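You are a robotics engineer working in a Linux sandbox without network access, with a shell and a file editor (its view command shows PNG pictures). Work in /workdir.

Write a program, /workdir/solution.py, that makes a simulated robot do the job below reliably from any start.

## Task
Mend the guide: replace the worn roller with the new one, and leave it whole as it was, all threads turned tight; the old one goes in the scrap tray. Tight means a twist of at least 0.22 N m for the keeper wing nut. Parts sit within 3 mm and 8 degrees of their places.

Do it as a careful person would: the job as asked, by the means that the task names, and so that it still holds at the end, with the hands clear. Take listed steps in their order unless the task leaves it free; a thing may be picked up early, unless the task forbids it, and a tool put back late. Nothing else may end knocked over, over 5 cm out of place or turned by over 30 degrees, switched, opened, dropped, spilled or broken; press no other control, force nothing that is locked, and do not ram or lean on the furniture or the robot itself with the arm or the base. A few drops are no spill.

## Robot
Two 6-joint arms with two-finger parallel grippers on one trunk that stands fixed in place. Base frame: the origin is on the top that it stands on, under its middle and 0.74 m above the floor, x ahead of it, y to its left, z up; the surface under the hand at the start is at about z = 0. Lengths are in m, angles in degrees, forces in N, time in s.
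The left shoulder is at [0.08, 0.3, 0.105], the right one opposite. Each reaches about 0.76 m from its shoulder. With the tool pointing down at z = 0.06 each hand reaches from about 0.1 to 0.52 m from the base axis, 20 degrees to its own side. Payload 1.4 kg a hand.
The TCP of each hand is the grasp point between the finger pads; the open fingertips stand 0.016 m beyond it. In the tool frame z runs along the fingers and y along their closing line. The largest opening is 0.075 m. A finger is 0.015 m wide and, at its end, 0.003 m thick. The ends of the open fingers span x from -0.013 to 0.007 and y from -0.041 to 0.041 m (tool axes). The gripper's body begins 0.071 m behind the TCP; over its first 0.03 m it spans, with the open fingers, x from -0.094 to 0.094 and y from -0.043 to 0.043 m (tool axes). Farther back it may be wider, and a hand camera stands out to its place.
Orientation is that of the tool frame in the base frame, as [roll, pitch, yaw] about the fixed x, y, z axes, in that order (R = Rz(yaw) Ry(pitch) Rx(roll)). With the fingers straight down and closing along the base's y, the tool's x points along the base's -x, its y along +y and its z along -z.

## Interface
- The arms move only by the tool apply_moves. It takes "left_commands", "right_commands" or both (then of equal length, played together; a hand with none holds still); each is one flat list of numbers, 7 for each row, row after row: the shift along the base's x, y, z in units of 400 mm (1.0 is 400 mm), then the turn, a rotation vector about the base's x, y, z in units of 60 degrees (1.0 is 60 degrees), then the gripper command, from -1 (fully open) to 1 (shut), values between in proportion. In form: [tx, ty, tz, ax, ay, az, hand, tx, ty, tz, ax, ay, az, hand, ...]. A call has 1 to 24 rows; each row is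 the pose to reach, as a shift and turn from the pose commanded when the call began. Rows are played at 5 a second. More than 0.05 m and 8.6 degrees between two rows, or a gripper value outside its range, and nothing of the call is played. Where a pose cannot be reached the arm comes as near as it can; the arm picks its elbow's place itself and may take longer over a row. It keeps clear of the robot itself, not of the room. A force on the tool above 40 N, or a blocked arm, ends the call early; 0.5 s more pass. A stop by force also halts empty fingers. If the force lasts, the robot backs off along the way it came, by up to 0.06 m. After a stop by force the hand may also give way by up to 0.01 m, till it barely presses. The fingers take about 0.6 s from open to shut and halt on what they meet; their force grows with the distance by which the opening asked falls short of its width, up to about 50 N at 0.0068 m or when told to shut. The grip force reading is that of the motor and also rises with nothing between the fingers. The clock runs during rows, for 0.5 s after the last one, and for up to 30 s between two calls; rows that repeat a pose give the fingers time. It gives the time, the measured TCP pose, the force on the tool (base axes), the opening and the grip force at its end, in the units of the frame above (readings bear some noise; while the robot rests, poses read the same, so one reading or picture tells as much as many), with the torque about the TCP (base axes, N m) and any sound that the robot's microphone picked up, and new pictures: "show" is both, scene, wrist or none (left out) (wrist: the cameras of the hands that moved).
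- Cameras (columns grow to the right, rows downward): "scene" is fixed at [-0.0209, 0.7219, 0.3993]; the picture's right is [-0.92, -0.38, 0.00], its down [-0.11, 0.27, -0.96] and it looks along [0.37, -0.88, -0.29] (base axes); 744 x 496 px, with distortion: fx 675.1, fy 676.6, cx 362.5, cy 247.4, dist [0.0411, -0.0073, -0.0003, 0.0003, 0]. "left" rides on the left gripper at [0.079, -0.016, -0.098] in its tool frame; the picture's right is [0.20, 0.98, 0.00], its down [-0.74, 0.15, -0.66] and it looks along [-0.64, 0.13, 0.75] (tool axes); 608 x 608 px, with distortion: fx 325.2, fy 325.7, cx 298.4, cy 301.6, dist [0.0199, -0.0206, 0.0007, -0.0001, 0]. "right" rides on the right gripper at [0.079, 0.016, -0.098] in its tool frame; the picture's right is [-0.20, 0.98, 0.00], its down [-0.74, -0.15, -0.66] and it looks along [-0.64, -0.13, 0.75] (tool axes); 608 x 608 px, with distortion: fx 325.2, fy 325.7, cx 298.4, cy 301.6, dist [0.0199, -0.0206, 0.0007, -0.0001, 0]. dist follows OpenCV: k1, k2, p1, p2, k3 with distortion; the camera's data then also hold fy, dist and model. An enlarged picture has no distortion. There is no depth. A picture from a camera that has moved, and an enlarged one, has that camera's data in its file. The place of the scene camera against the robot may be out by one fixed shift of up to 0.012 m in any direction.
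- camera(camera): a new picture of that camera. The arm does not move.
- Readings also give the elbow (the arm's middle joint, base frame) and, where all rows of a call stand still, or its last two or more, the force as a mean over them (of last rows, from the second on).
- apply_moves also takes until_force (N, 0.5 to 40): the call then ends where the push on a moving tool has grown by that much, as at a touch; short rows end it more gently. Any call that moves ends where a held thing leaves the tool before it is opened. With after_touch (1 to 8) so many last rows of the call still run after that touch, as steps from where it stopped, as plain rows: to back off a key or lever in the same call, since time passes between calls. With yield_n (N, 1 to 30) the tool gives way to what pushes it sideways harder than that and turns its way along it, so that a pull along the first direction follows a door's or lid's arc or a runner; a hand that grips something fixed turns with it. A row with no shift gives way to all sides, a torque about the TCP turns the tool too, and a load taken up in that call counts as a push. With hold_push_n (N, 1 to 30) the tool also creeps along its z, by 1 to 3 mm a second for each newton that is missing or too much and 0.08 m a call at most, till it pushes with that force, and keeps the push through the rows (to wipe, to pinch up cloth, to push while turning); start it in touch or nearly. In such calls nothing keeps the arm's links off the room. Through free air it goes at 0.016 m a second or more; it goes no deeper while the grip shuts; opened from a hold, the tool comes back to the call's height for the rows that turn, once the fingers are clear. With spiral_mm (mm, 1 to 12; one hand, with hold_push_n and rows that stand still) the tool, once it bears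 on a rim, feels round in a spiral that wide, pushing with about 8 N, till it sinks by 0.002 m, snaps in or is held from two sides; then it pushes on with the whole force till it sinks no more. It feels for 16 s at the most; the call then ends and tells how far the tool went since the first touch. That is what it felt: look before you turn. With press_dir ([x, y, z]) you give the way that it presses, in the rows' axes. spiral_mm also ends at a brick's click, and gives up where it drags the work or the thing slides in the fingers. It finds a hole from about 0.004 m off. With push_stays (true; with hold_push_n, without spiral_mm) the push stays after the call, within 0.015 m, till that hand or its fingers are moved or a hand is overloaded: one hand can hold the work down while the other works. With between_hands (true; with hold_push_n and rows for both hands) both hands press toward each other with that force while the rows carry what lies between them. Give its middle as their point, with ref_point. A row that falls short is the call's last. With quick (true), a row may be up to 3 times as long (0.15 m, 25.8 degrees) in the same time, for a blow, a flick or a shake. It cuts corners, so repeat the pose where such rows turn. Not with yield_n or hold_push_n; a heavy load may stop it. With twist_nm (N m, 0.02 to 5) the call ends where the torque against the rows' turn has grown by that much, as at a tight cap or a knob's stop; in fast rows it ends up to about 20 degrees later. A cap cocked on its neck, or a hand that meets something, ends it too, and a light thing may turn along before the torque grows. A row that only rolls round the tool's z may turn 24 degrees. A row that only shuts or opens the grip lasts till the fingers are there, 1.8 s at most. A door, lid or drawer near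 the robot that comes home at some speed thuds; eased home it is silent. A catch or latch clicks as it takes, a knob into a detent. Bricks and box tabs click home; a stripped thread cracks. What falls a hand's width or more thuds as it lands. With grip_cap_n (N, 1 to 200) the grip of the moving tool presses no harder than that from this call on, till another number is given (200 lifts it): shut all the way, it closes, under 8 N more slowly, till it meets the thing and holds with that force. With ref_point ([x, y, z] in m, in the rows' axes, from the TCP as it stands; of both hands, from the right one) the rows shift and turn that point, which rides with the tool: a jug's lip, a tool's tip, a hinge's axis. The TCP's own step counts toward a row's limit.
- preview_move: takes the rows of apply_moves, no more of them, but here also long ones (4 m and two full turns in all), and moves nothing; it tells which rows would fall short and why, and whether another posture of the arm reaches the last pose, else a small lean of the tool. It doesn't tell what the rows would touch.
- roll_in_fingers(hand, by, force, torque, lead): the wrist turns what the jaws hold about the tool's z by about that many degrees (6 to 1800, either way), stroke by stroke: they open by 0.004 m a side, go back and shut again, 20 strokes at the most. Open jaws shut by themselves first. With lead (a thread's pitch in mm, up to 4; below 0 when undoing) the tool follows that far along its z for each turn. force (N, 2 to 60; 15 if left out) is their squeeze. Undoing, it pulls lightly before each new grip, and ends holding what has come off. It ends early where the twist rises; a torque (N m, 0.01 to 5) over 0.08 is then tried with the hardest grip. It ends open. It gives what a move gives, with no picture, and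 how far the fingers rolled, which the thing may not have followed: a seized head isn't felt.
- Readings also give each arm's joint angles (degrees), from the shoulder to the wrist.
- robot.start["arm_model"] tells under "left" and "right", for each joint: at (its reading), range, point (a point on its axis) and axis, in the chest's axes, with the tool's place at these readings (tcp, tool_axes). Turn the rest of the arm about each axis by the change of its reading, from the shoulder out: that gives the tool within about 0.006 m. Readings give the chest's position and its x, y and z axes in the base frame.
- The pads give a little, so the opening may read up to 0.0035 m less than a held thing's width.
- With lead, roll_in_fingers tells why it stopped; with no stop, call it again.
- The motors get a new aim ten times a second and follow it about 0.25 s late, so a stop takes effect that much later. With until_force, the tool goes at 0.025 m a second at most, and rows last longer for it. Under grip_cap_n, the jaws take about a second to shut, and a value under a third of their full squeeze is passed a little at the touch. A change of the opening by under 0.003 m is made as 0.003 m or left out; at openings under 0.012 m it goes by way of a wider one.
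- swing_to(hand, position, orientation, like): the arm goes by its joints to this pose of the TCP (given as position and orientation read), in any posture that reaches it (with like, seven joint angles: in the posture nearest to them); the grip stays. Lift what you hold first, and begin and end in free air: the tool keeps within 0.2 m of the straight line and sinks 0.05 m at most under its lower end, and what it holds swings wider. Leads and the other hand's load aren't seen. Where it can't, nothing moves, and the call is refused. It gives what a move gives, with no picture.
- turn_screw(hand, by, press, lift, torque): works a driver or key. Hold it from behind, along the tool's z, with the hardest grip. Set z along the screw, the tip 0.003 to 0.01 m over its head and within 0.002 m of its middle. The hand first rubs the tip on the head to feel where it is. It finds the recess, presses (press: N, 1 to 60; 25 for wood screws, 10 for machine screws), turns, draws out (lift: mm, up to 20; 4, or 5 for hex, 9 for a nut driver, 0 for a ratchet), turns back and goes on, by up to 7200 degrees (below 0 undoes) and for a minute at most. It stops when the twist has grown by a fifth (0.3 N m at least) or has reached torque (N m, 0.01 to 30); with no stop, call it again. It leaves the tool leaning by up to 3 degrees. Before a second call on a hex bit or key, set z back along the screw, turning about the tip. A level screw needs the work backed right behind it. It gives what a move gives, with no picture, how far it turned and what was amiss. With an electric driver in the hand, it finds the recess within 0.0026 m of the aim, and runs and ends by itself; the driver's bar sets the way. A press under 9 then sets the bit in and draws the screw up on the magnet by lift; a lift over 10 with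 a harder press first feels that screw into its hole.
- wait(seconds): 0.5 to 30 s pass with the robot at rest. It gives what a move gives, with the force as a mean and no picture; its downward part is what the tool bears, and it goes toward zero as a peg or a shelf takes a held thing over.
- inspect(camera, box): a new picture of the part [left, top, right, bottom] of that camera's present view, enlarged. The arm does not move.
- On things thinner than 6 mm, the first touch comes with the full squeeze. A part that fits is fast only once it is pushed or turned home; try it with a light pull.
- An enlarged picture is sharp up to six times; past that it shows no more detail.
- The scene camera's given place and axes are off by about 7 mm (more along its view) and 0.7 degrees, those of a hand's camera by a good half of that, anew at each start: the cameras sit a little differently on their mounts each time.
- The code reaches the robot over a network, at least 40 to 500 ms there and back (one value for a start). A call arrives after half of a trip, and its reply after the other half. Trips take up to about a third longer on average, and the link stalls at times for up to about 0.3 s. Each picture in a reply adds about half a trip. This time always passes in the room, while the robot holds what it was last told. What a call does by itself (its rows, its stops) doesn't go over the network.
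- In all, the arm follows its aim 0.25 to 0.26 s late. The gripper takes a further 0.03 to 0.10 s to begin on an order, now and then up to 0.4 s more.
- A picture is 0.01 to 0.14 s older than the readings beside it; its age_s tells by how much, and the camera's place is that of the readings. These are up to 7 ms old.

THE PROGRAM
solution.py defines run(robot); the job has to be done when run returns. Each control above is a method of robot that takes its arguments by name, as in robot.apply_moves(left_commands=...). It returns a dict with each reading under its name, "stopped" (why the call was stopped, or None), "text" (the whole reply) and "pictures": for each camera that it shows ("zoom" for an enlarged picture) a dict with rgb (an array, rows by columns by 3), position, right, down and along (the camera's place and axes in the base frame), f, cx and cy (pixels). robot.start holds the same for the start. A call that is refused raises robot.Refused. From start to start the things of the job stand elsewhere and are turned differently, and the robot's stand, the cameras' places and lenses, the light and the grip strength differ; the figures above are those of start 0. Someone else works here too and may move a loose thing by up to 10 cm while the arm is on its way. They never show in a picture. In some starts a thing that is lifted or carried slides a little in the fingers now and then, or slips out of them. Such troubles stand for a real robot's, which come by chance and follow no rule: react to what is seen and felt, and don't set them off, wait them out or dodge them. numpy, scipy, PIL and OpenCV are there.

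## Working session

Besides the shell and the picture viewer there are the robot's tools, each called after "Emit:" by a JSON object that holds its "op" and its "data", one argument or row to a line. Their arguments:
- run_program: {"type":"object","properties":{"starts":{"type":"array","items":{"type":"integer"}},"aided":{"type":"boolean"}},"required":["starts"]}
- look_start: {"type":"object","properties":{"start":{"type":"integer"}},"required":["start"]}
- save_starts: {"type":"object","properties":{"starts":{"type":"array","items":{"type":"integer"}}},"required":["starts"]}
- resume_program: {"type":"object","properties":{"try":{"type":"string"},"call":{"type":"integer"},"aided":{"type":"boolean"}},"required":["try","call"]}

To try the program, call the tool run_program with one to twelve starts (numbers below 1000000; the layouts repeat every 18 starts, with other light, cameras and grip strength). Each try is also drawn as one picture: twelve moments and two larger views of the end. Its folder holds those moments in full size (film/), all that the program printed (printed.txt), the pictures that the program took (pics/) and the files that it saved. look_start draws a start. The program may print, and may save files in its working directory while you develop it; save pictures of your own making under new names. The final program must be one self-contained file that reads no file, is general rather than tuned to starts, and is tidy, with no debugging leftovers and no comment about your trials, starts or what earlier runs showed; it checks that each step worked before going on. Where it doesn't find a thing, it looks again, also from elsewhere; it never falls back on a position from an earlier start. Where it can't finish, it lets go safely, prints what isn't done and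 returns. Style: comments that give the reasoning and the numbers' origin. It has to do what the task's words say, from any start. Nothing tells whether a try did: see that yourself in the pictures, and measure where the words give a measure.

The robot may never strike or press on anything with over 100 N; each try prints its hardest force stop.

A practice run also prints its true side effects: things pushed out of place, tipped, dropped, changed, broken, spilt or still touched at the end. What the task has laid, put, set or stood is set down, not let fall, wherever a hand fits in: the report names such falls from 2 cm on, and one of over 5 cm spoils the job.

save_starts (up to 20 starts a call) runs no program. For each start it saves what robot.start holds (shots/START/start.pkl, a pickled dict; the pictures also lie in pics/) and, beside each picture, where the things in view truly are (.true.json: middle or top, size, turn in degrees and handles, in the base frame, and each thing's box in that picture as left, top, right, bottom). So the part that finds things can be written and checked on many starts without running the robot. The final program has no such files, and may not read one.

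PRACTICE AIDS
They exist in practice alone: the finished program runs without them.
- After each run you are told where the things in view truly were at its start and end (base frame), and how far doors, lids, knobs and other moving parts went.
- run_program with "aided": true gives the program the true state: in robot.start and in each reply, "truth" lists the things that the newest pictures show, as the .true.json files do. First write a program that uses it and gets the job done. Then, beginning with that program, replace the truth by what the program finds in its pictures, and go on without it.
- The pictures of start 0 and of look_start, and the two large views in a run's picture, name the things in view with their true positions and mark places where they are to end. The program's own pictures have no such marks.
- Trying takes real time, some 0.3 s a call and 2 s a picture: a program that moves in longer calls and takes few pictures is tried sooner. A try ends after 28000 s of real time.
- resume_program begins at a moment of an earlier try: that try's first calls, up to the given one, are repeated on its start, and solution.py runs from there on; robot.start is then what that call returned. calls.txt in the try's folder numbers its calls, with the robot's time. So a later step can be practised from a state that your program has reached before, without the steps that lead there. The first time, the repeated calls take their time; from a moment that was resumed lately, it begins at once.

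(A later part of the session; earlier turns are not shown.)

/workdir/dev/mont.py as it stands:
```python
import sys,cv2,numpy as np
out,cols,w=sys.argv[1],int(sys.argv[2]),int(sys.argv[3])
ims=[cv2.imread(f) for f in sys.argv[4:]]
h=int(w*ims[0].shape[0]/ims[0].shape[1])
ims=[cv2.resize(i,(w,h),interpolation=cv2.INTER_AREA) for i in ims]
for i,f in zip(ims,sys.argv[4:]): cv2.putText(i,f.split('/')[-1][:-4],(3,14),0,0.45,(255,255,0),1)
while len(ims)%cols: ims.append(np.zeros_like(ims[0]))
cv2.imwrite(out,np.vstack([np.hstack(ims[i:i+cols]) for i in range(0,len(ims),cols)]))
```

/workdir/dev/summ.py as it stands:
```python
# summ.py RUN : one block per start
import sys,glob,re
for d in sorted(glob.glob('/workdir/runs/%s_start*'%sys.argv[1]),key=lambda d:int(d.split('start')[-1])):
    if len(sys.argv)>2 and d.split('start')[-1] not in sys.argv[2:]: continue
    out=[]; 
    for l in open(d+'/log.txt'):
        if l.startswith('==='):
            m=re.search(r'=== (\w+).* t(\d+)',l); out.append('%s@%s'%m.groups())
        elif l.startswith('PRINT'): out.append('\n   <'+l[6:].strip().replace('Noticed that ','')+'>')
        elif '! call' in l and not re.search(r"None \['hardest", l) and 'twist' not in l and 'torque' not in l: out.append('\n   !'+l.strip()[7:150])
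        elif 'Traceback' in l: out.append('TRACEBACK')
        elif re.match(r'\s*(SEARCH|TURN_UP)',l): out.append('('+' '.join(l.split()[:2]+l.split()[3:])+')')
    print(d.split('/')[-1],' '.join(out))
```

Emit:
{"op": "run_program", "data": {
  "starts": [18,31,35,3,17,1,22,23,24,25,33,34],
  "aided": true
}}

```text
start 18: the program ran to its end; ended at 1470 s after 666 calls; force stops 0; side effects: none; picture: runs/021_start18/film.png
truly, at the start (base frame, m): bronze washer middle [0.34, 0.119, 0.078], turned -90.0 degrees; bronze washer middle [0.34, 0.031, 0.078], turned -90.0 degrees; new roller middle [0.253, -0.154, 0.032], turned -54.0 degrees; new roller middle [0.34, 0.031, 0.052], turned -90.0 degrees; keeper plate middle [0.34, 0.075, 0.088], turned -90.0 degrees; spacer collar middle [0.34, 0.119, 0.096], turned -90.0 degrees; spacer collar middle [0.34, 0.031, 0.096], turned -90.0 degrees; keeper wing nut middle [0.34, 0.119, 0.111], turned -90.0 degrees; keeper wing nut middle [0.34, 0.031, 0.111], turned -90.0 degrees; worn roller middle [0.34, 0.119, 0.052], turned -90.0 degrees; guide scrap top [0.4, -0.16, 0.014], turned -90.0 degrees; scrap tray middle [0.4, -0.16, 0.024], turned -90.0 degrees; guide bracket middle [0.345, 0.075, 0.062], turned -90.0 degrees; gate guide kitting board middle [0.325, 0.075, 0.008], turned -90.0 degrees; guide leaflet middle [0.59, 0.075, 0.133], turned -90.0 degrees; green work t-shirt middle [0.293, 0.642, 0.044], its own corners (two of the hem, then the upper outer ends) [[0.387, 0.65, 0.003], [0.283, 0.624, 0.002], [0.374, 0.771, 0.012], [0.362, 0.583, 0.001]], the middle of its top edge [0.183, 0.674, 0.005], 12% lying open
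truly, at the end (base frame, m): bronze washer middle [0.34, 0.119, 0.078], turned -89.0 degrees; bronze washer middle [0.34, 0.031, 0.078], turned -90.0 degrees; new roller middle [0.34, 0.12, 0.052], turned -5.0 degrees; new roller middle [0.34, 0.031, 0.052], turned -90.0 degrees; keeper plate middle [0.339, 0.076, 0.088], turned -90.0 degrees; spacer collar middle [0.341, 0.119, 0.096], turned -90.0 degrees; spacer collar middle [0.341, 0.031, 0.096], turned -90.0 degrees; keeper wing nut middle [0.34, 0.119, 0.111], turned -53.0 degrees; keeper wing nut middle [0.34, 0.031, 0.111], turned -64.0 degrees; worn roller middle [0.4, -0.158, 0.036], turned -123.0 degrees; guide scrap top [0.4, -0.16, 0.014], turned -90.0 degrees; scrap tray middle [0.4, -0.16, 0.024], turned -90.0 degrees; guide bracket middle [0.345, 0.075, 0.062], turned -90.0 degrees; gate guide kitting board middle [0.325, 0.075, 0.008], turned -90.0 degrees; guide leaflet middle [0.59, 0.075, 0.133], turned -90.0 degrees; green work t-shirt middle [0.293, 0.642, 0.044], its own corners (two of the hem, then the upper outer ends) [[0.387, 0.65, 0.003], [0.283, 0.624, 0.002], [0.374, 0.771, 0.012], [0.362, 0.583, 0.001]], the middle of its top edge [0.183, 0.674, 0.005], 12% lying open

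start 31: the program ran to its end; ended at 1474 s after 635 calls; force stops 0; side effects: none; picture: runs/021_start31/film.png
truly, at the start (base frame, m): bronze washer middle [0.39, 0.219, 0.026], turned -90.0 degrees; bronze washer middle [0.39, 0.131, 0.026], turned -90.0 degrees; bronze washer middle [0.39, 0.219, 0.078], turned -90.0 degrees; bronze washer middle [0.39, 0.131, 0.078], turned -90.0 degrees; new roller middle [0.26, -0.01, 0.032], turned -99.0 degrees; new roller middle [0.39, 0.131, 0.052], turned -90.0 degrees; keeper plate middle [0.39, 0.175, 0.088], turned -90.0 degrees; spacer collar middle [0.39, 0.219, 0.096], turned -90.0 degrees; spacer collar middle [0.39, 0.131, 0.096], turned -90.0 degrees; keeper wing nut middle [0.39, 0.219, 0.111], turned -90.0 degrees; keeper wing nut middle [0.39, 0.131, 0.111], turned -90.0 degrees; worn roller middle [0.39, 0.219, 0.052], turned -90.0 degrees; guide scrap top [0.45, -0.06, 0.014], turned -90.0 degrees; guide bracket middle [0.395, 0.175, 0.062], turned -90.0 degrees; gate guide kitting board middle [0.375, 0.175, 0.008], turned -90.0 degrees; scrap tray middle [0.45, -0.06, 0.024], turned -90.0 degrees
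truly, at the end (base frame, m): bronze washer middle [0.39, 0.219, 0.026], turned -90.0 degrees; bronze washer middle [0.389, 0.131, 0.026], turned -90.0 degrees; bronze washer middle [0.39, 0.219, 0.078], turned -89.0 degrees; bronze washer middle [0.389, 0.131, 0.078], turned -90.0 degrees; new roller middle [0.389, 0.219, 0.052], turned -57.0 degrees; new roller middle [0.389, 0.131, 0.052], turned -90.0 degrees; keeper plate middle [0.389, 0.176, 0.088], turned -90.0 degrees; spacer collar middle [0.39, 0.219, 0.096], turned -90.0 degrees; spacer collar middle [0.389, 0.131, 0.096], turned -90.0 degrees; keeper wing nut middle [0.39, 0.219, 0.111], turned -33.0 degrees; keeper wing nut middle [0.389, 0.131, 0.111], turned -51.0 degrees; worn roller middle [0.449, -0.062, 0.036], turned -156.0 degrees; guide scrap top [0.45, -0.06, 0.014], turned -90.0 degrees; guide bracket middle [0.395, 0.175, 0.062], turned -90.0 degrees; gate guide kitting board middle [0.375, 0.175, 0.008], turned -90.0 degrees; scrap tray middle [0.45, -0.06, 0.024], turned -90.0 degrees
Noticed that the wing nut slipped out of the fingers.
Noticed that the wing nut slipped out of the fingers.

start 35: the program ran to its end; ended at 2006 s after 728 calls; force stops 0; side effects: none; picture: runs/021_start35/film.png
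truly, at the start (base frame, m): bronze washer middle [0.39, 0.119, 0.026], turned -90.0 degrees; bronze washer middle [0.39, 0.031, 0.026], turned -90.0 degrees; bronze washer middle [0.39, 0.119, 0.078], turned -90.0 degrees; bronze washer middle [0.39, 0.031, 0.078], turned -90.0 degrees; new roller middle [0.203, -0.113, 0.029], turned -63.0 degrees; new roller middle [0.39, 0.031, 0.052], turned -90.0 degrees; keeper plate middle [0.39, 0.075, 0.088], turned -90.0 degrees; spacer collar middle [0.39, 0.119, 0.096], turned -90.0 degrees; spacer collar middle [0.39, 0.031, 0.096], turned -90.0 degrees; keeper wing nut middle [0.39, 0.119, 0.111], turned -90.0 degrees; keeper wing nut middle [0.39, 0.031, 0.111], turned -90.0 degrees; worn roller middle [0.39, 0.119, 0.052], turned -90.0 degrees; guide scrap top [0.45, -0.16, 0.014], turned -90.0 degrees; scrap tray middle [0.45, -0.16, 0.024], turned -90.0 degrees; guide bracket middle [0.395, 0.075, 0.062], turned -90.0 degrees; gate guide kitting board middle [0.375, 0.075, 0.008], turned -90.0 degrees
truly, at the end (base frame, m): bronze washer middle [0.39, 0.119, 0.026], turned -90.0 degrees; bronze washer middle [0.39, 0.031, 0.026], turned -90.0 degrees; bronze washer middle [0.39, 0.12, 0.078], turned -90.0 degrees; bronze washer middle [0.39, 0.031, 0.078], turned -90.0 degrees; new roller middle [0.39, 0.119, 0.052], turned -13.0 degrees; new roller middle [0.39, 0.031, 0.052], turned -90.0 degrees; keeper plate middle [0.39, 0.075, 0.088], turned -90.0 degrees; spacer collar middle [0.39, 0.119, 0.096], turned -90.0 degrees; spacer collar middle [0.39, 0.032, 0.096], turned -90.0 degrees; keeper wing nut middle [0.39, 0.119, 0.111], turned -55.0 degrees; keeper wing nut middle [0.39, 0.031, 0.111],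 turned -60.0 degrees; worn roller middle [0.451, -0.16, 0.036], turned -145.0 degrees; guide scrap top [0.45, -0.16, 0.014], turned -90.0 degrees; scrap tray middle [0.45, -0.16, 0.024], turned -90.0 degrees; guide bracket middle [0.395, 0.075, 0.062], turned -90.0 degrees; gate guide kitting board middle [0.375, 0.075, 0.008], turned -90.0 degrees
Noticed that the wing nut slipped out of the fingers.
Noticed that the wing nut slipped out of the fingers.

start 3: the program ran to its end; ended at 1596 s after 642 calls; force stops 0; side effects: none; picture: runs/021_start3/film.png
truly, at the start (base frame, m): bronze washer middle [0.39, 0.169, 0.026], turned -90.0 degrees; bronze washer middle [0.39, 0.081, 0.026], turned -90.0 degrees; bronze washer middle [0.39, 0.169, 0.078], turned -90.0 degrees; bronze washer middle [0.39, 0.081, 0.078], turned -90.0 degrees; new roller middle [0.199, -0.087, 0.028], turned -127.0 degrees; new roller middle [0.39, 0.081, 0.052], turned -90.0 degrees; keeper plate middle [0.39, 0.125, 0.088], turned -90.0 degrees; spacer collar middle [0.39, 0.169, 0.096], turned -90.0 degrees; spacer collar middle [0.39, 0.081, 0.096], turned -90.0 degrees; keeper wing nut middle [0.39, 0.169, 0.111], turned -90.0 degrees; keeper wing nut middle [0.39, 0.081, 0.111], turned -90.0 degrees; worn roller middle [0.39, 0.169, 0.052], turned -90.0 degrees; guide scrap top [0.45, -0.11, 0.014], turned -90.0 degrees; guide bracket middle [0.395, 0.125, 0.062], turned -90.0 degrees; gate guide kitting board middle [0.375, 0.125, 0.008], turned -90.0 degrees; scrap tray middle [0.45, -0.11, 0.024], turned -90.0 degrees
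truly, at the end (base frame, m): bronze washer middle [0.39, 0.169, 0.026], turned -90.0 degrees; bronze washer middle [0.39, 0.081, 0.026], turned -90.0 degrees; bronze washer middle [0.39, 0.17, 0.078], turned -91.0 degrees; bronze washer middle [0.39, 0.081, 0.078], turned -90.0 degrees; new roller middle [0.39, 0.169, 0.052], turned -79.0 degrees; new roller middle [0.39, 0.081, 0.052], turned -90.0 degrees; keeper plate middle [0.389, 0.125, 0.088], turned -90.0 degrees; spacer collar middle [0.39, 0.17, 0.096], turned -90.0 degrees; spacer collar middle [0.39, 0.081, 0.096], turned -90.0 degrees; keeper wing nut middle [0.39, 0.169, 0.111], turned -49.0 degrees; keeper wing nut middle [0.39, 0.081, 0.111], turned -53.0 degrees; worn roller middle [0.45, -0.109, 0.036], turned -157.0 degrees; guide scrap top [0.45, -0.11, 0.014], turned -90.0 degrees; guide bracket middle [0.395, 0.125, 0.062], turned -90.0 degrees; gate guide kitting board middle [0.375, 0.125, 0.008], turned -90.0 degrees; scrap tray middle [0.45, -0.11, 0.024], turned -90.0 degrees

start 17: the program ran to its end; ended at 1909 s after 822 calls; force stops 0; side effects: none; picture: runs/021_start17/film.png
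truly, at the start (base frame, m): bronze washer middle [0.39, 0.119, 0.026], turned -90.0 degrees; bronze washer middle [0.39, 0.031, 0.026], turned -90.0 degrees; bronze washer middle [0.39, 0.119, 0.078], turned -90.0 degrees; bronze washer middle [0.39, 0.031, 0.078], turned -90.0 degrees; new roller middle [0.203, -0.113, 0.029], turned -63.0 degrees; new roller middle [0.39, 0.031, 0.052], turned -90.0 degrees; keeper plate middle [0.39, 0.075, 0.088], turned -90.0 degrees; spacer collar middle [0.39, 0.119, 0.096], turned -90.0 degrees; spacer collar middle [0.39, 0.031, 0.096], turned -90.0 degrees; keeper wing nut middle [0.39, 0.119, 0.111], turned -90.0 degrees; keeper wing nut middle [0.39, 0.031, 0.111], turned -90.0 degrees; worn roller middle [0.39, 0.119, 0.052], turned -90.0 degrees; guide scrap top [0.45, -0.16, 0.014], turned -90.0 degrees; scrap tray middle [0.45, -0.16, 0.024], turned -90.0 degrees; guide bracket middle [0.395, 0.075, 0.062], turned -90.0 degrees; gate guide kitting board middle [0.375, 0.075, 0.008], turned -90.0 degrees
truly, at the end (base frame, m): bronze washer middle [0.39, 0.119, 0.026], turned -90.0 degrees; bronze washer middle [0.39, 0.031, 0.026], turned -90.0 degrees; bronze washer middle [0.39, 0.119, 0.078], turned -88.0 degrees; bronze washer middle [0.39, 0.031, 0.078], turned -90.0 degrees; new roller middle [0.39, 0.119, 0.052], turned -17.0 degrees; new roller middle [0.39, 0.031, 0.052], turned -90.0 degrees; keeper plate middle [0.389, 0.076, 0.088], turned -90.0 degrees; spacer collar middle [0.39, 0.119, 0.096], turned -90.0 degrees; spacer collar middle [0.39, 0.031, 0.096], turned -90.0 degrees; keeper wing nut middle [0.39, 0.119, 0.111], turned -56.0 degrees; keeper wing nut middle [0.39, 0.031, 0.111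], turned -63.0 degrees; worn roller middle [0.451, -0.16, 0.036], turned -157.0 degrees; guide scrap top [0.45, -0.16, 0.014], turned -90.0 degrees; scrap tray middle [0.45, -0.16, 0.024], turned -90.0 degrees; guide bracket middle [0.395, 0.075, 0.062], turned -90.0 degrees; gate guide kitting board middle [0.375, 0.075, 0.008], turned -90.0 degrees

start 1: the program ran to its end; ended at 2207 s after 793 calls; force stops 0; side effects: none; picture: runs/021_start1/film.png
truly, at the start (base frame, m): new roller middle [0.235, -0.2, 0.032], turned 125.0 degrees; new roller middle [0.39, -0.019, 0.052], turned -90.0 degrees; keeper plate middle [0.39, 0.025, 0.088], turned -90.0 degrees; spacer collar middle [0.39, 0.069, 0.096], turned -90.0 degrees; spacer collar middle [0.39, -0.019, 0.096], turned -90.0 degrees; keeper wing nut middle [0.39, 0.069, 0.111], turned -90.0 degrees; keeper wing nut middle [0.39, -0.019, 0.111], turned -90.0 degrees; worn roller middle [0.39, 0.069, 0.052], turned -90.0 degrees; guide scrap top [0.373, -0.201, 0.014], turned 6.0 degrees; scrap tray middle [0.373, -0.201, 0.024], turned 6.0 degrees; guide bracket middle [0.395, 0.025, 0.062], turned -90.0 degrees; gate guide kitting board middle [0.375, 0.025, 0.008], turned -90.0 degrees; green work t-shirt middle [0.343, 0.592, 0.044], its own corners (two of the hem, then the upper outer ends) [[0.437, 0.6, 0.003], [0.333, 0.574, 0.002], [0.424, 0.721, 0.012], [0.412, 0.533, 0.001]], the middle of its top edge [0.233, 0.624, 0.005], 12% lying open; guide leaflet middle [0.648, 0.039, 0.133], turned -89.0 degrees
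truly, at the end (base frame, m): bronze washer middle [0.39, 0.069, 0.078], turned -88.0 degrees; bronze washer middle [0.39, -0.019, 0.078], turned -90.0 degrees; new roller middle [0.39, 0.069, 0.052], turned 144.0 degrees; new roller middle [0.39, -0.019, 0.052], turned -90.0 degrees; keeper plate middle [0.389, 0.026, 0.088], turned -90.0 degrees; spacer collar middle [0.389, 0.07, 0.096], turned -90.0 degrees; spacer collar middle [0.39, -0.019, 0.096], turned -89.0 degrees; keeper wing nut middle [0.39, 0.069, 0.111], turned -59.0 degrees; keeper wing nut middle [0.39, -0.019, 0.111], turned -64.0 degrees; worn roller middle [0.372, -0.199, 0.036], turned -119.0 degrees; guide scrap top [0.373, -0.201, 0.014], turned 6.0 degrees; scrap tray middle [0.373, -0.201, 0.024], turned 6.0 degrees; green work t-shirt middle [0.343, 0.592, 0.044], its own corners (two of the hem, then the upper outer ends) [[0.437, 0.6, 0.003], [0.333, 0.574, 0.002], [0.424, 0.721, 0.012], [0.412, 0.533, 0.001]], the middle of its top edge [0.233, 0.624, 0.005], 12% lying open; guide bracket middle [0.395, 0.025, 0.062], turned -90.0 degrees; gate guide kitting board middle [0.375, 0.025, 0.008], turned -90.0 degrees; guide leaflet middle [0.648, 0.039, 0.133], turned -89.0 degrees
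Noticed that the keeper plate slipped out of the fingers.
Noticed that the keeper plate cannot be reached where it is.
Noticed that the keeper plate cannot be reached where it is.

start 22: the program ran to its end; ended at 1408 s after 646 calls; force stops 0; side effects: none; picture: runs/021_start22/film.png
truly, at the start (base frame, m): bronze washer middle [0.34, 0.119, 0.026], turned -90.0 degrees; bronze washer middle [0.34, 0.031, 0.026], turned -90.0 degrees; bronze washer middle [0.34, 0.119, 0.078], turned -90.0 degrees; bronze washer middle [0.34, 0.031, 0.078], turned -90.0 degrees; new roller middle [0.34, 0.031, 0.052], turned -90.0 degrees; keeper plate middle [0.34, 0.075, 0.088], turned -90.0 degrees; spacer collar middle [0.34, 0.119, 0.096], turned -90.0 degrees; spacer collar middle [0.34, 0.031, 0.096], turned -90.0 degrees; keeper wing nut middle [0.34, 0.119, 0.111], turned -90.0 degrees; keeper wing nut middle [0.34, 0.031, 0.111], turned -90.0 degrees; worn roller middle [0.34, 0.119, 0.052], turned -90.0 degrees; guide scrap top [0.4, -0.16, 0.014], turned -90.0 degrees; scrap tray middle [0.4, -0.16, 0.024], turned -90.0 degrees; guide bracket middle [0.345, 0.075, 0.062], turned -90.0 degrees; gate guide kitting board middle [0.325, 0.075, 0.008], turned -90.0 degrees; guide leaflet middle [0.593, 0.059, 0.133], turned -91.0 degrees
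truly, at the end (base frame, m): bronze washer middle [0.34, 0.119, 0.026], turned -90.0 degrees; bronze washer middle [0.34, 0.031, 0.026], turned -90.0 degrees; bronze washer middle [0.34, 0.119, 0.078], turned -90.0 degrees; bronze washer middle [0.34, 0.031, 0.078], turned -90.0 degrees; new roller middle [0.34, 0.119, 0.052], turned -45.0 degrees; new roller middle [0.34, 0.031, 0.052], turned -90.0 degrees; keeper plate middle [0.34, 0.075, 0.088], turned -91.0 degrees; spacer collar middle [0.34, 0.12, 0.096], turned -90.0 degrees; spacer collar middle [0.34, 0.031, 0.096], turned -90.0 degrees; keeper wing nut middle [0.34, 0.119, 0.111], turned -57.0 degrees; keeper wing nut middle [0.34, 0.031, 0.111], turned -60.0 degrees; worn roller middle [0.402, -0.159, 0.036], turned -124.0 degrees; guide scrap top [0.4, -0.16, 0.014], turned -90.0 degrees; scrap tray middle [0.4, -0.16, 0.024], turned -90.0 degrees; guide bracket middle [0.345, 0.075, 0.062], turned -90.0 degrees; gate guide kitting board middle [0.325, 0.075, 0.008], turned -90.0 degrees

start 23: the program ran to its end; ended at 1357 s after 612 calls; force stops 0; side effects: none; picture: runs/021_start23/film.png
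truly, at the start (base frame, m): new roller middle [0.214, -0.09, 0.032], turned -56.0 degrees; new roller middle [0.34, 0.031, 0.052], turned -90.0 degrees; keeper plate middle [0.34, 0.075, 0.088], turned -90.0 degrees; spacer collar middle [0.34, 0.119, 0.096], turned -90.0 degrees; spacer collar middle [0.34, 0.031, 0.096], turned -90.0 degrees; keeper wing nut middle [0.34, 0.119, 0.111], turned -90.0 degrees; keeper wing nut middle [0.34, 0.031, 0.111], turned -90.0 degrees; worn roller middle [0.34, 0.119, 0.052], turned -90.0 degrees; guide scrap top [0.4, -0.16, 0.014], turned -90.0 degrees; scrap tray middle [0.4, -0.16, 0.024], turned -90.0 degrees; guide bracket middle [0.345, 0.075, 0.062], turned -90.0 degrees; gate guide kitting board middle [0.325, 0.075, 0.008], turned -90.0 degrees; guide leaflet middle [0.59, 0.075, 0.133], turned -90.0 degrees; green work t-shirt middle [0.293, 0.642, 0.044], its own corners (two of the hem, then the upper outer ends) [[0.387, 0.65, 0.003], [0.283, 0.624, 0.002], [0.374, 0.771, 0.012], [0.362, 0.583, 0.001]], the middle of its top edge [0.183, 0.674, 0.005], 12% lying open
truly, at the end (base frame, m): bronze washer middle [0.34, 0.119, 0.078], turned -90.0 degrees; bronze washer middle [0.34, 0.031, 0.078], turned -90.0 degrees; new roller middle [0.34, 0.119, 0.052], turned -19.0 degrees; new roller middle [0.34, 0.031, 0.052], turned -90.0 degrees; keeper plate middle [0.34, 0.074, 0.088], turned -90.0 degrees; spacer collar middle [0.34, 0.118, 0.096], turned -90.0 degrees; spacer collar middle [0.34, 0.03, 0.096], turned -90.0 degrees; keeper wing nut middle [0.34, 0.119, 0.111], turned -52.0 degrees; keeper wing nut middle [0.34, 0.031, 0.111], turned -64.0 degrees; worn roller middle [0.401, -0.16, 0.036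], turned -124.0 degrees; guide scrap top [0.4, -0.16, 0.014], turned -90.0 degrees; scrap tray middle [0.4, -0.16, 0.024], turned -90.0 degrees; guide bracket middle [0.345, 0.075, 0.062], turned -90.0 degrees; gate guide kitting board middle [0.325, 0.075, 0.008], turned -90.0 degrees; guide leaflet middle [0.59, 0.075, 0.133], turned -90.0 degrees; green work t-shirt middle [0.293, 0.642, 0.044], its own corners (two of the hem, then the upper outer ends) [[0.387, 0.65, 0.003], [0.283, 0.624, 0.002], [0.374, 0.771, 0.012], [0.362, 0.583, 0.001]], the middle of its top edge [0.183, 0.674, 0.005], 12% lying open

start 24: the program ran to its end; ended at 1558 s after 683 calls; force stops 0; side effects: none; picture: runs/021_start24/film.png
truly, at the start (base frame, m): bronze washer middle [0.34, 0.119, 0.026], turned -90.0 degrees; bronze washer middle [0.34, 0.031, 0.026], turned -90.0 degrees; bronze washer middle [0.34, 0.119, 0.078], turned -90.0 degrees; bronze washer middle [0.34, 0.031, 0.078], turned -90.0 degrees; new roller middle [0.268, -0.079, 0.032], turned 137.0 degrees; new roller middle [0.34, 0.031, 0.052], turned -90.0 degrees; keeper plate middle [0.34, 0.075, 0.088], turned -90.0 degrees; spacer collar middle [0.34, 0.119, 0.096], turned -90.0 degrees; spacer collar middle [0.34, 0.031, 0.096], turned -90.0 degrees; keeper wing nut middle [0.34, 0.119, 0.111], turned -90.0 degrees; keeper wing nut middle [0.34, 0.031, 0.111], turned -90.0 degrees; worn roller middle [0.34, 0.119, 0.052], turned -90.0 degrees; guide scrap top [0.4, -0.16, 0.014], turned -90.0 degrees; scrap tray middle [0.4, -0.16, 0.024], turned -90.0 degrees; guide bracket middle [0.345, 0.075, 0.062], turned -90.0 degrees; gate guide kitting board middle [0.325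, 0.075, 0.008], turned -90.0 degrees
truly, at the end (base frame, m): bronze washer middle [0.34, 0.12, 0.026], turned -90.0 degrees; bronze washer middle [0.34, 0.031, 0.026], turned -90.0 degrees; bronze washer middle [0.34, 0.12, 0.078], turned -81.0 degrees; bronze washer middle [0.34, 0.031, 0.078], turned -90.0 degrees; new roller middle [0.34, 0.119, 0.052], turned 165.0 degrees; new roller middle [0.34, 0.031, 0.052], turned -90.0 degrees; keeper plate middle [0.341, 0.076, 0.088], turned -90.0 degrees; spacer collar middle [0.341, 0.119, 0.096], turned -90.0 degrees; spacer collar middle [0.341, 0.031, 0.096], turned -121.0 degrees; keeper wing nut middle [0.34, 0.119, 0.111], turned -53.0 degrees; keeper wing nut middle [0.34, 0.031, 0.111], turned -64.0 degrees; worn roller middle [0.401, -0.16, 0.036], turned -123.0 degrees; guide scrap top [0.4, -0.16, 0.014], turned -90.0 degrees; scrap tray middle [0.4, -0.16, 0.024], turned -90.0 degrees; guide bracket middle [0.345, 0.075, 0.062], turned -90.0 degrees; gate guide kitting board middle [0.325, 0.075, 0.008], turned -90.0 degrees
Noticed that the washer slipped out of the fingers.

start 25: the program ran to its end; ended at 1464 s after 648 calls; force stops 0; side effects: none; picture: runs/021_start25/film.png
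truly, at the start (base frame, m): bronze washer middle [0.34, 0.031, 0.026], turned -90.0 degrees; bronze washer middle [0.34, 0.119, 0.078], turned -90.0 degrees; bronze washer middle [0.34, 0.031, 0.078], turned -90.0 degrees; new roller middle [0.268, -0.141, 0.032], turned -21.0 degrees; new roller middle [0.34, 0.031, 0.052], turned -90.0 degrees; keeper plate middle [0.34, 0.075, 0.088], turned -90.0 degrees; spacer collar middle [0.34, 0.119, 0.096], turned -90.0 degrees; spacer collar middle [0.34, 0.031, 0.096], turned -90.0 degrees; keeper wing nut middle [0.34, 0.119, 0.111], turned -90.0 degrees; keeper wing nut middle [0.34, 0.031, 0.111], turned -90.0 degrees; worn roller middle [0.34, 0.119, 0.052], turned -90.0 degrees; guide scrap top [0.4, -0.16, 0.014], turned -90.0 degrees; scrap tray middle [0.4, -0.16, 0.024], turned -90.0 degrees; guide bracket middle [0.345, 0.075, 0.062], turned -90.0 degrees; gate guide kitting board middle [0.325, 0.075, 0.008], turned -90.0 degrees; guide leaflet middle [0.59, 0.075, 0.133], turned -90.0 degrees
truly, at the end (base frame, m): bronze washer middle [0.34, 0.031, 0.026], turned -90.0 degrees; bronze washer middle [0.34, 0.119, 0.078], turned -90.0 degrees; bronze washer middle [0.34, 0.031, 0.078], turned -90.0 degrees; new roller middle [0.34, 0.119, 0.052], turned 26.0 degrees; new roller middle [0.34, 0.031, 0.052], turned -90.0 degrees; keeper plate middle [0.341, 0.075, 0.088], turned -90.0 degrees; spacer collar middle [0.341, 0.119, 0.096], turned -90.0 degrees; spacer collar middle [0.341, 0.031, 0.096], turned -90.0 degrees; keeper wing nut middle [0.34, 0.119, 0.111], turned -53.0 degrees; keeper wing nut middle [0.34, 0.031, 0.111], turned -63.0 degrees; worn roller middle [0.402, -0.16, 0.036],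 turned -124.0 degrees; guide scrap top [0.4, -0.16, 0.014], turned -90.0 degrees; scrap tray middle [0.4, -0.16, 0.024], turned -90.0 degrees; guide bracket middle [0.345, 0.075, 0.062], turned -90.0 degrees; gate guide kitting board middle [0.325, 0.075, 0.008], turned -90.0 degrees; guide leaflet middle [0.59, 0.075, 0.133], turned -90.0 degrees

start 33: the program ran to its end; ended at 1564 s after 692 calls; force stops 0; side effects: none; picture: runs/021_start33/film.png
truly, at the start (base frame, m): bronze washer middle [0.34, 0.119, 0.026], turned -90.0 degrees; bronze washer middle [0.34, 0.031, 0.026], turned -90.0 degrees; bronze washer middle [0.34, 0.119, 0.078], turned -90.0 degrees; bronze washer middle [0.34, 0.031, 0.078], turned -90.0 degrees; new roller middle [0.34, 0.031, 0.052], turned -90.0 degrees; keeper plate middle [0.34, 0.075, 0.088], turned -90.0 degrees; spacer collar middle [0.34, 0.119, 0.096], turned -90.0 degrees; spacer collar middle [0.34, 0.031, 0.096], turned -90.0 degrees; keeper wing nut middle [0.34, 0.119, 0.111], turned -90.0 degrees; keeper wing nut middle [0.34, 0.031, 0.111], turned -90.0 degrees; worn roller middle [0.34, 0.119, 0.052], turned -90.0 degrees; guide scrap top [0.4, -0.16, 0.014], turned -90.0 degrees; scrap tray middle [0.4, -0.16, 0.024], turned -90.0 degrees; guide bracket middle [0.345, 0.075, 0.062], turned -90.0 degrees; gate guide kitting board middle [0.325, 0.075, 0.008], turned -90.0 degrees; guide leaflet middle [0.59, 0.075, 0.133], turned -90.0 degrees
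truly, at the end (base frame, m): bronze washer middle [0.34, 0.12, 0.026], turned -90.0 degrees; bronze washer middle [0.34, 0.032, 0.026], turned -90.0 degrees; bronze washer middle [0.34, 0.12, 0.078], turned -90.0 degrees; bronze washer middle [0.34, 0.032, 0.078], turned -90.0 degrees; new roller middle [0.34, 0.119, 0.052], turned 107.0 degrees; new roller middle [0.34, 0.032, 0.052], turned -90.0 degrees; keeper plate middle [0.34, 0.076, 0.088], turned -91.0 degrees; spacer collar middle [0.341, 0.119, 0.096], turned -91.0 degrees; spacer collar middle [0.34, 0.032, 0.096], turned -90.0 degrees; keeper wing nut middle [0.34, 0.12, 0.111], turned -49.0 degrees; keeper wing nut middle [0.34, 0.032, 0.111], turned -61.0 degrees; worn roller middle [0.399, -0.16, 0.036], turned -123.0 degrees; guide scrap top [0.4, -0.16, 0.014], turned -90.0 degrees; scrap tray middle [0.4, -0.16, 0.024], turned -90.0 degrees; guide bracket middle [0.345, 0.076, 0.062], turned -90.0 degrees; gate guide kitting board middle [0.325, 0.075, 0.008], turned -90.0 degrees

start 34: the program ran to its end; ended at 1503 s after 665 calls; force stops 0; side effects: none; picture: runs/021_start34/film.png
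truly, at the start (base frame, m): bronze washer middle [0.34, 0.119, 0.026], turned -90.0 degrees; bronze washer middle [0.34, 0.031, 0.026], turned -90.0 degrees; bronze washer middle [0.34, 0.119, 0.078], turned -90.0 degrees; bronze washer middle [0.34, 0.031, 0.078], turned -90.0 degrees; new roller middle [0.256, -0.121, 0.032], turned -134.0 degrees; new roller middle [0.34, 0.031, 0.052], turned -90.0 degrees; keeper plate middle [0.34, 0.075, 0.088], turned -90.0 degrees; spacer collar middle [0.34, 0.119, 0.096], turned -90.0 degrees; spacer collar middle [0.34, 0.031, 0.096], turned -90.0 degrees; keeper wing nut middle [0.34, 0.119, 0.111], turned -90.0 degrees; keeper wing nut middle [0.34, 0.031, 0.111], turned -90.0 degrees; worn roller middle [0.34, 0.119, 0.052], turned -90.0 degrees; guide scrap top [0.4, -0.16, 0.014], turned -90.0 degrees; scrap tray middle [0.4, -0.16, 0.024], turned -90.0 degrees; guide bracket middle [0.345, 0.075, 0.062], turned -90.0 degrees; gate guide kitting board middle [0.325, 0.075, 0.008], turned -90.0 degrees
truly, at the end (base frame, m): bronze washer middle [0.34, 0.119, 0.026], turned -90.0 degrees; bronze washer middle [0.34, 0.031, 0.026], turned -90.0 degrees; bronze washer middle [0.341, 0.119, 0.078], turned -88.0 degrees; bronze washer middle [0.34, 0.031, 0.078], turned -90.0 degrees; new roller middle [0.34, 0.119, 0.052], turned -110.0 degrees; new roller middle [0.34, 0.031, 0.052], turned -90.0 degrees; keeper plate middle [0.341, 0.075, 0.088], turned -90.0 degrees; spacer collar middle [0.341, 0.119, 0.096], turned -90.0 degrees; spacer collar middle [0.341, 0.031, 0.096], turned -90.0 degrees; keeper wing nut middle [0.34, 0.119, 0.111], turned -55.0 degrees; keeper wing nut middle [0.34, 0.031, 0.111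], turned -68.0 degrees; worn roller middle [0.397, -0.155, 0.036], turned -129.0 degrees; guide scrap top [0.4, -0.16, 0.014], turned -90.0 degrees; scrap tray middle [0.4, -0.16, 0.024], turned -90.0 degrees; guide bracket middle [0.345, 0.075, 0.062], turned -90.0 degrees; gate guide kitting board middle [0.325, 0.075, 0.008], turned -90.0 degrees
```

```bash
cd /workdir
grep -l leant runs/021_start*/log.txt; python3 dev/summ.py 021 | sed -E 's/[0-9]+@[0-9]+ //g' | cut -c1-260 | head -60
```

```text
021_start1 (SEARCH #275 scrap tray) (SEARCH #288 new roller) 
   !378 stopped in row 6 (left hand): the held thing left the tool; the commanded pose is now the measured one ['stopped in row 6 (left hand): the  
   <the keeper plate slipped out of the fingers.> (SEARCH #380 keeper plate) 
   <the keeper plate cannot be reached where it is.> (SEARCH #393 keeper plate) 
   <the keeper plate cannot be reached where it is.> (SEARCH #412 keeper plate) end@2207
021_start3 (SEARCH #230 scrap tray) (SEARCH #244 new roller) end@1596
021_start17 (SEARCH #307 scrap tray) (SEARCH #321 new roller) end@1909
021_start18 (SEARCH #237 scrap tray) (SEARCH #251 new roller) end@1470
021_start22 (SEARCH #222 scrap tray) (SEARCH #236 new roller) end@1408
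021_start23 (SEARCH #239 scrap tray) (SEARCH #253 new roller) end@1357
021_start24 
   !229 stopped in row 8 (left hand): the held thing left the tool; the commanded pose is now the measured one ['stopped in row 8 (left hand): the  
   <the washer slipped out of the fingers.> (SEARCH #231 washer) (SEARCH #256 scrap tray) (SEARCH #270 new roller) (SEARCH #367 collar) end@1558
021_start25 (SEARCH #234 scrap tray) (SEARCH #248 new roller) end@1464
021_start31 
   !159 stopped in row 17 (left hand): the held thing left the tool; the commanded pose is now the measured one ['heard: thud', 'stopped in row 17  
   <the wing nut slipped out of the fingers.> (SEARCH #161 wing nut) (SEARCH #236 scrap tray) (SEARCH #243 new roller) 
   !402 stopped in row 8 (left hand): the held thing left the tool; the commanded pose is now the measured one ['heard: thud', 'stopped in row 8 (l 
   <the wing nut slipped out of the fingers.> (SEARCH #404 wing nut) end@1473
021_start33 (SEARCH #233 scrap tray) (SEARCH #247 new roller) (SEARCH #278 new roller) end@1564
021_start34 (SEARCH #232 scrap tray) (SEARCH #246 new roller) (SEARCH #277 new roller) end@1503
021_start35 (SEARCH #251 scrap tray) (SEARCH #265 new roller) (SEARCH #293 worn roller) 
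   !440 stopped in row 14 (left hand): the held thing left the tool; the commanded pose is now the measured one ['heard: thud', 'stopped in row 14  
   <the wing nut slipped out of the fingers.> (SEARCH #442 wing nut) (TURN_UP #453 left) 
   !454 stopped in row 8 (left hand): the held thing left the tool; the commanded pose is now the measured one ['stopped in row 8 (left hand): the  
   <the wing nut slipped out of the fingers.> (SEARCH #456 wing nut) end@2006
```

```bash
cd /workdir; grep -v "so far" runs/021_start1/log.txt | awk '/PRINT.*plate slipped/{f=1} f' | grep -vE "settle tip|fit guide" | cut -c1-190 | awk '!/fit plate/ || $4>0.55' | head -70
```

```text
PRINT Noticed that the keeper plate slipped out of the fingers.
RECOVER #378 t1120
  recover rows 1 yaw 8.3 lag [-0.5 0.3 -0.4 | -0.0 0.1 -0.0] #379 t 1121 F [0.2, 0.2, -0.2] M [-0.02, 0.0, 0.01] gap 14.1 gf 0 
  slide tip [-14.0 325.0 136.3] miss [-0.1 -0.1 1.6 | 0.1 -0.5 -0.2] #380 t 1124 F [-0.4, -0.3, -0.9] M [-0.04, 0.0, -0.01] gap 14.1 gf 0
SEARCH #380 t1124 keeper plate
  SPOT #380 t1124 left keeper plate [-14.6 324.7]
    fit plate #382 0.60 v1.0 moved [-21.4 -6.3 -0.8 | -15.3 28.9 23.2] (-27.5 501.0 -0.8 yaw 34.2 tilt 32.5) true mid [-12.0 328.0 14.0] yaw 8 tilt 0 err [-13.8 174.4 -11.5]
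    fit plate #382 0.68 v0.5 moved [41.1 8.1 3.0 | -15.3 13.5 10.2] (108.7 168.7 39.0 yaw -54.1 tilt 28.8) true mid [-12.0 328.0 14.0] yaw 8 tilt 0 err [122.6 -159.4 28.5]
    fit plate #382 0.72 v1.0 moved [9.4 21.7 2.1 | 1.1 10.6 -7.0] (88.7 155.7 38.0 yaw 5.8 tilt 35.2) true mid [-12.0 328.0 14.0] yaw 8 tilt 0 err [103.0 -172.2 27.3]
    fit plate #382 0.57 v0.7 moved [45.9 8.4 2.5 | -7.6 8.2 10.0] (113.5 194.0 38.5 yaw -51.2 tilt 26.4) true mid [-12.0 328.0 14.0] yaw 8 tilt 0 err [127.1 -134.7 28.1]
    fit plate #382 0.70 v1.0 moved [-1.7 32.7 1.1 | 0.6 10.6 -7.7] (90.0 154.4 37.1 yaw 4.8 tilt 35.2) true mid [-12.0 328.0 14.0] yaw 8 tilt 0 err [104.4 -173.6 26.3]
    fit plate #382 0.74 v1.0 moved [31.7 -10.2 2.4 | 5.0 -11.9 -7.9] (60.0 160.9 58.4 yaw 6.2 tilt 35.5) true mid [-12.0 328.0 14.0] yaw 8 tilt 0 err [74.4 -167.1 47.6]
    fit plate #382 0.65 v1.1 moved [12.3 17.8 -0.0 | 14.3 4.5 9.0] (-108.1 498.6 45.9 yaw 55.9 tilt 44.3) true mid [-12.0 328.0 14.0] yaw 8 tilt 0 err [-93.7 171.9 34.8]
  -> False
  SPOT #384 t1128 left keeper plate [30.0 360.0]
    fit plate #386 0.56 v1.0 moved [-11.4 -4.2 -0.7 | -14.6 22.0 14.9] (-22.5 501.2 -0.7 yaw 24.8 tilt 26.3) true mid [-12.0 328.0 14.0] yaw 8 tilt 0 err [-9.1 174.4 -11.1]
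    fit plate #386 0.63 v1.0 moved [-0.5 31.7 1.7 | -14.4 15.9 -14.9] (-85.9 523.0 27.7 yaw 97.0 tilt 41.4) true mid [-12.0 328.0 14.0] yaw 8 tilt 0 err [-72.7 197.3 16.7]
    fit plate #386 0.59 v1.9 moved [9.3 -11.6 0.7 | -8.2 -6.7 10.1] (-52.1 441.2 46.7 yaw 78.6 tilt 55.6) true mid [-12.0 328.0 14.0] yaw 8 tilt 0 err [-40.3 116.5 35.0]
    fit plate #386 0.86 v0.9 moved [22.3 26.3 0.4 | 0.8 -8.4 5.3] (-77.5 491.9 46.3 yaw 55.0 tilt 43.2) true mid [-12.0 328.0 14.0] yaw 8 tilt 0 err [-64.4 166.5 35.2]
    fit plate #386 0.61 v1.3 moved [-1.0 -7.7 1.1 | 2.7 -3.5 4.4] (-49.9 494.7 47.0 yaw 80.1 tilt 44.7) true mid [-12.0 328.0 14.0] yaw 8 tilt 0 err [-37.8 169.5 35.9]
  -> True
  CONFIRM #387 t1139 left keeper plate
    fit plate #390 0.62 v1.0 moved [3.4 -0.3 -1.7 | 0.2 -3.4 -2.9] (-76.1 492.9 44.8 yaw 52.8 tilt 43.1) true mid [-12.0 328.0 14.0] yaw 8 tilt 0 err [-63.7 167.6 33.7]
  -> True
TAKE #390 t1148 left keeper plate
  PICK #390 t1148 right keeper plate
    WITHDRAW #390 t1148
PRINT Noticed that the keeper plate cannot be reached where it is.
RECOVER #391 t1154
  recover rows 1 yaw 0.2 lag [0.6 0.6 1.8 | 0.0 -0.2 0.1] #392 t 1155 F [0.4, 0.8, -0.5] M [0.02, -0.03, -0.03] gap 73.7 gf 0 
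  slide tip [-54.9 -325.6 166.7] miss [0.9 0.1 -0.6 | 0.0 -0.2 0.2] #393 t 1158 F [0.0, 1.0, -0.3] M [-0.03, 0.0, -0.04] gap 73.7 gf 0
SEARCH #393 t1158 keeper plate
  WITHDRAW #393 t1158
  SPOT #394 t1161 left keeper plate [-76.1 492.9]
    fit plate #396 0.56 v1.0 moved [-22.1 16.5 0.9 | -20.3 -11.5 -3.6] (-114.5 542.9 0.9 yaw 120.3 tilt 23.3) true mid [-12.0 328.0 14.0] yaw 8 tilt 0 err [-103.2 216.3 -9.4]
    fit plate #396 0.56 v1.0 moved [4.8 -10.4 1.2 | -17.6 14.3 -1.9] (-75.1 540.9 1.2 yaw 144.0 tilt 22.7) true mid [-12.0 328.0 14.0] yaw 8 tilt 0 err [-62.1 214.1 -9.1]
    fit plate #396 0.58 v1.0 moved [6.2 2.6 0.8 | 7.6 5.4 -5.6] (-12.9 490.7 26.8 yaw 32.5 tilt 27.1) true mid [-12.0 328.0 14.0] yaw 8 tilt 0 err [0.9 163.0 16.4]
    fit plate #396 0.60 v1.0 moved [-12.0 1.9 -0.8 | 2.1 -4.2 1.5] (-66.5 438.3 45.1 yaw 97.9 tilt 46.8) true mid [-12.0 328.0 14.0] yaw 8 tilt 0 err [-55.4 113.1 33.9]
    fit plate #396 0.58 v1.0 moved [4.8 -4.2 -0.2 | -1.0 0.4 1.9] (-114.9 458.4 45.8 yaw 35.0 tilt 48.8) true mid [-12.0 328.0 14.0] yaw 8 tilt 0 err [-100.5 132.1 34.4]
    fit plate #396 0.71 v1.0 moved [-1.6 2.6 -0.5 | 0.5 -6.2 6.6] (-44.8 426.6 55.4 yaw 79.0 tilt 46.8) true mid [-12.0 328.0 14.0] yaw 8 tilt 0 err [-32.9 101.5 44.2]
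    fit plate #396 0.60 v1.0 moved [-11.9 -7.6 -2.0 | 1.2 -12.1 0.3] (-53.9 441.3 44.0 yaw 88.1 tilt 50.2) true mid [-12.0 328.0 14.0] yaw 8 tilt 0 err [-43.1 116.2 32.6]
  -> False
  SPOT #400 t1166 left keeper plate [30.0 360.0]
    fit plate #402 0.65 v1.0 moved [2.3 -6.9 -0.0 | -10.6 25.9 21.0] (3.6 548.2 -0.0 yaw 32.6 tilt 27.8) true mid [-12.0 328.0 14.0] yaw 8 tilt 0 err [17.2 221.2 -10.5]
    fit plate #402 0.76 v1.0 moved [-1.6 -0.8 0.6 | 2.3 1.5 -3.4] (-12.7 330.6 10.6 yaw 7.9 tilt 2.8) true mid [-12.0 328.0 14.0] yaw 8 tilt 0 err [-0.6 2.4 0.6]
    fit plate #402 0.56 v1.0 moved [10.8 -29.6 -0.4 | -10.3 -2.0 -5.7] (-13.6 511.7 25.6 yaw 46.2 tilt 32.7) true mid [-12.0 328.0 14.0] yaw 8 tilt 0 err [-0.7 185.6 15.0]
    fit plate #402 0.76 v1.0 moved [14.2 -16.0 0.4 | -5.4 -6.0 19.0] (-73.1 437.1 46.4 yaw 66.4 tilt 50.7) true mid [-12.0 328.0 14.0] yaw 8 tilt 0 err [-60.7 112.2 34.9]
    fit plate #402 0.57 v0.6 moved [18.4 11.1 1.2 | -8.2 0.2 32.0] (-68.9 439.4 47.2 yaw 85.2 tilt 55.6) true mid [-12.0 328.0 14.0] yaw 8 tilt 0 err [-56.9 114.7 35.5]
    fit plate #402 0.85 v1.0 moved [-23.1 43.6 1.0 | 7.0 3.4 -5.1] (-84.5 496.3 47.0 yaw 78.3 tilt 42.1) true mid [-12.0 328.0 14.0] yaw 8 tilt 0 err [-71.6 170.8 36.0]
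    fit plate #403 0.57 v1.0 moved [4.1 -0.6 0.2 | 1.2 0.3 -5.8] (-80.5 495.7 47.2 yaw 73.1 tilt 41.1) true mid [-12.0 328.0 14.0] yaw 8 tilt 0 err [-67.2 170.0 36.2]
  -> True
  CONFIRM #403 t1180 left keeper plate
    fit plate #409 0.69 v1.0 moved [2.0 -0.1 -0.7 | 2.2 -8.7 9.5] (-78.5 495.6 46.5 yaw 76.4 tilt 36.2) true mid [-12.0 328.0 14.0] yaw 8 tilt 0 err [-66.1 169.9 35.7]
  -> True
TAKE #409 t1196 left keeper plate
  PICK #409 t1196 right keeper plate
    WITHDRAW #409 t1196
PRINT Noticed that the keeper plate cannot be reached where it is.
RECOVER #410 t1204
  recover rows 1 yaw 0.0 lag [-0.7 -0.0 -0.6 | -0.0 0.1 -0.1] #411 t 1205 F [0.4, -0.3, 0.6] M [-0.01, -0.01, 0.0] gap 73.7 gf 0 
  slide tip [-56.1 -325.5 165.0] miss [0.9 0.7 -0.7 | 0.0 -0.2 0.3] #412 t 1207 F [-0.4, 0.2, 0.0] M [-0.01, -0.02, 0.01] gap 73.7 gf 0
SEARCH #412 t1207 keeper plate
  WITHDRAW #412 t1207
  SPOT #413 t1211 left keeper plate [-78.5 495.6]
    fit plate #415 0.62 v1.0 moved [-23.8 27.6 -0.7 | -17.4 18.0 4.3] (5.9 556.7 -0.7 yaw 37.3 tilt 25.0) true mid [-12.0 328.0 14.0] yaw 8 tilt 0 err [19.0 229.9 -11.1]
    fit plate #415 0.77 v0.9 moved [-2.3 3.7 -5.4 | 10.1 1.0 -3.9] (-9.9 333.9 4.6 yaw 7.3 tilt 10.1) true mid [-12.0 328.0 14.0] yaw 8 tilt 0 err [2.1 5.2 -5.4]
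    fit plate #415 0.64 v1.0 moved [12.3 1.8 1.0 | 3.2 13.2 5.9] (3.2 492.7 27.0 yaw 45.7 tilt 35.0) true mid [-12.0 328.0 14.0] yaw 8 tilt 0 err [17.3 165.6 16.3]
    fit plate #415 0.67 v1.0 moved [11.7 25.9 2.2 | -9.2 4.5 -10.3] (-107.5 528.5 28.2 yaw 94.1 tilt 33.8) true mid [-12.0 328.0 14.0] yaw 8 tilt 0 err [-95.2 202.7 17.5]
    fit plate #415 0.67 v1.0 moved [-6.5 1.6 -1.1 | 1.8 -7.3 0.6] (-50.9 440.8 44.8 yaw 93.7 tilt 48.0) true mid [-12.0 328.0 14.0] yaw 8 tilt 0 err [-39.9 115.6 33.5]
    fit plate #415 0.61 v1.0 moved [-2.1 5.0 -2.5 | 1.7 -5.0 1.0] (-58.9 431.8 53.5 yaw 96.6 tilt 47.5) true mid [-12.0 328.0 14.0] yaw 8 tilt 0 err [-47.8 106.6 42.2]
```

```bash
cd /workdir/runs/021_start1; ls o38[2-9]_* o390_* o40[2-9]_* | grep plate | awk -F_ '{k=$1; a[k]=$0} END{for(k in a) print a[k]}' | sort; python3 ../../dev/mont.py /tmp/m.jpg 3 500 $(ls o382_plate* | head -1) $(ls o386_plate* | head -1) o387_plate* o390_plate* o403_plate* o409_plate*
```

```text
o382_plate_173.jpg
o383_plate_174.jpg
o384_plate_175.jpg
o386_plate_188.jpg
o387_plate_189.jpg
o390_plate_191.jpg
o402_plate_221.jpg
o403_plate_222.jpg
o406_plate_224.jpg
o409_plate_226.jpg
```

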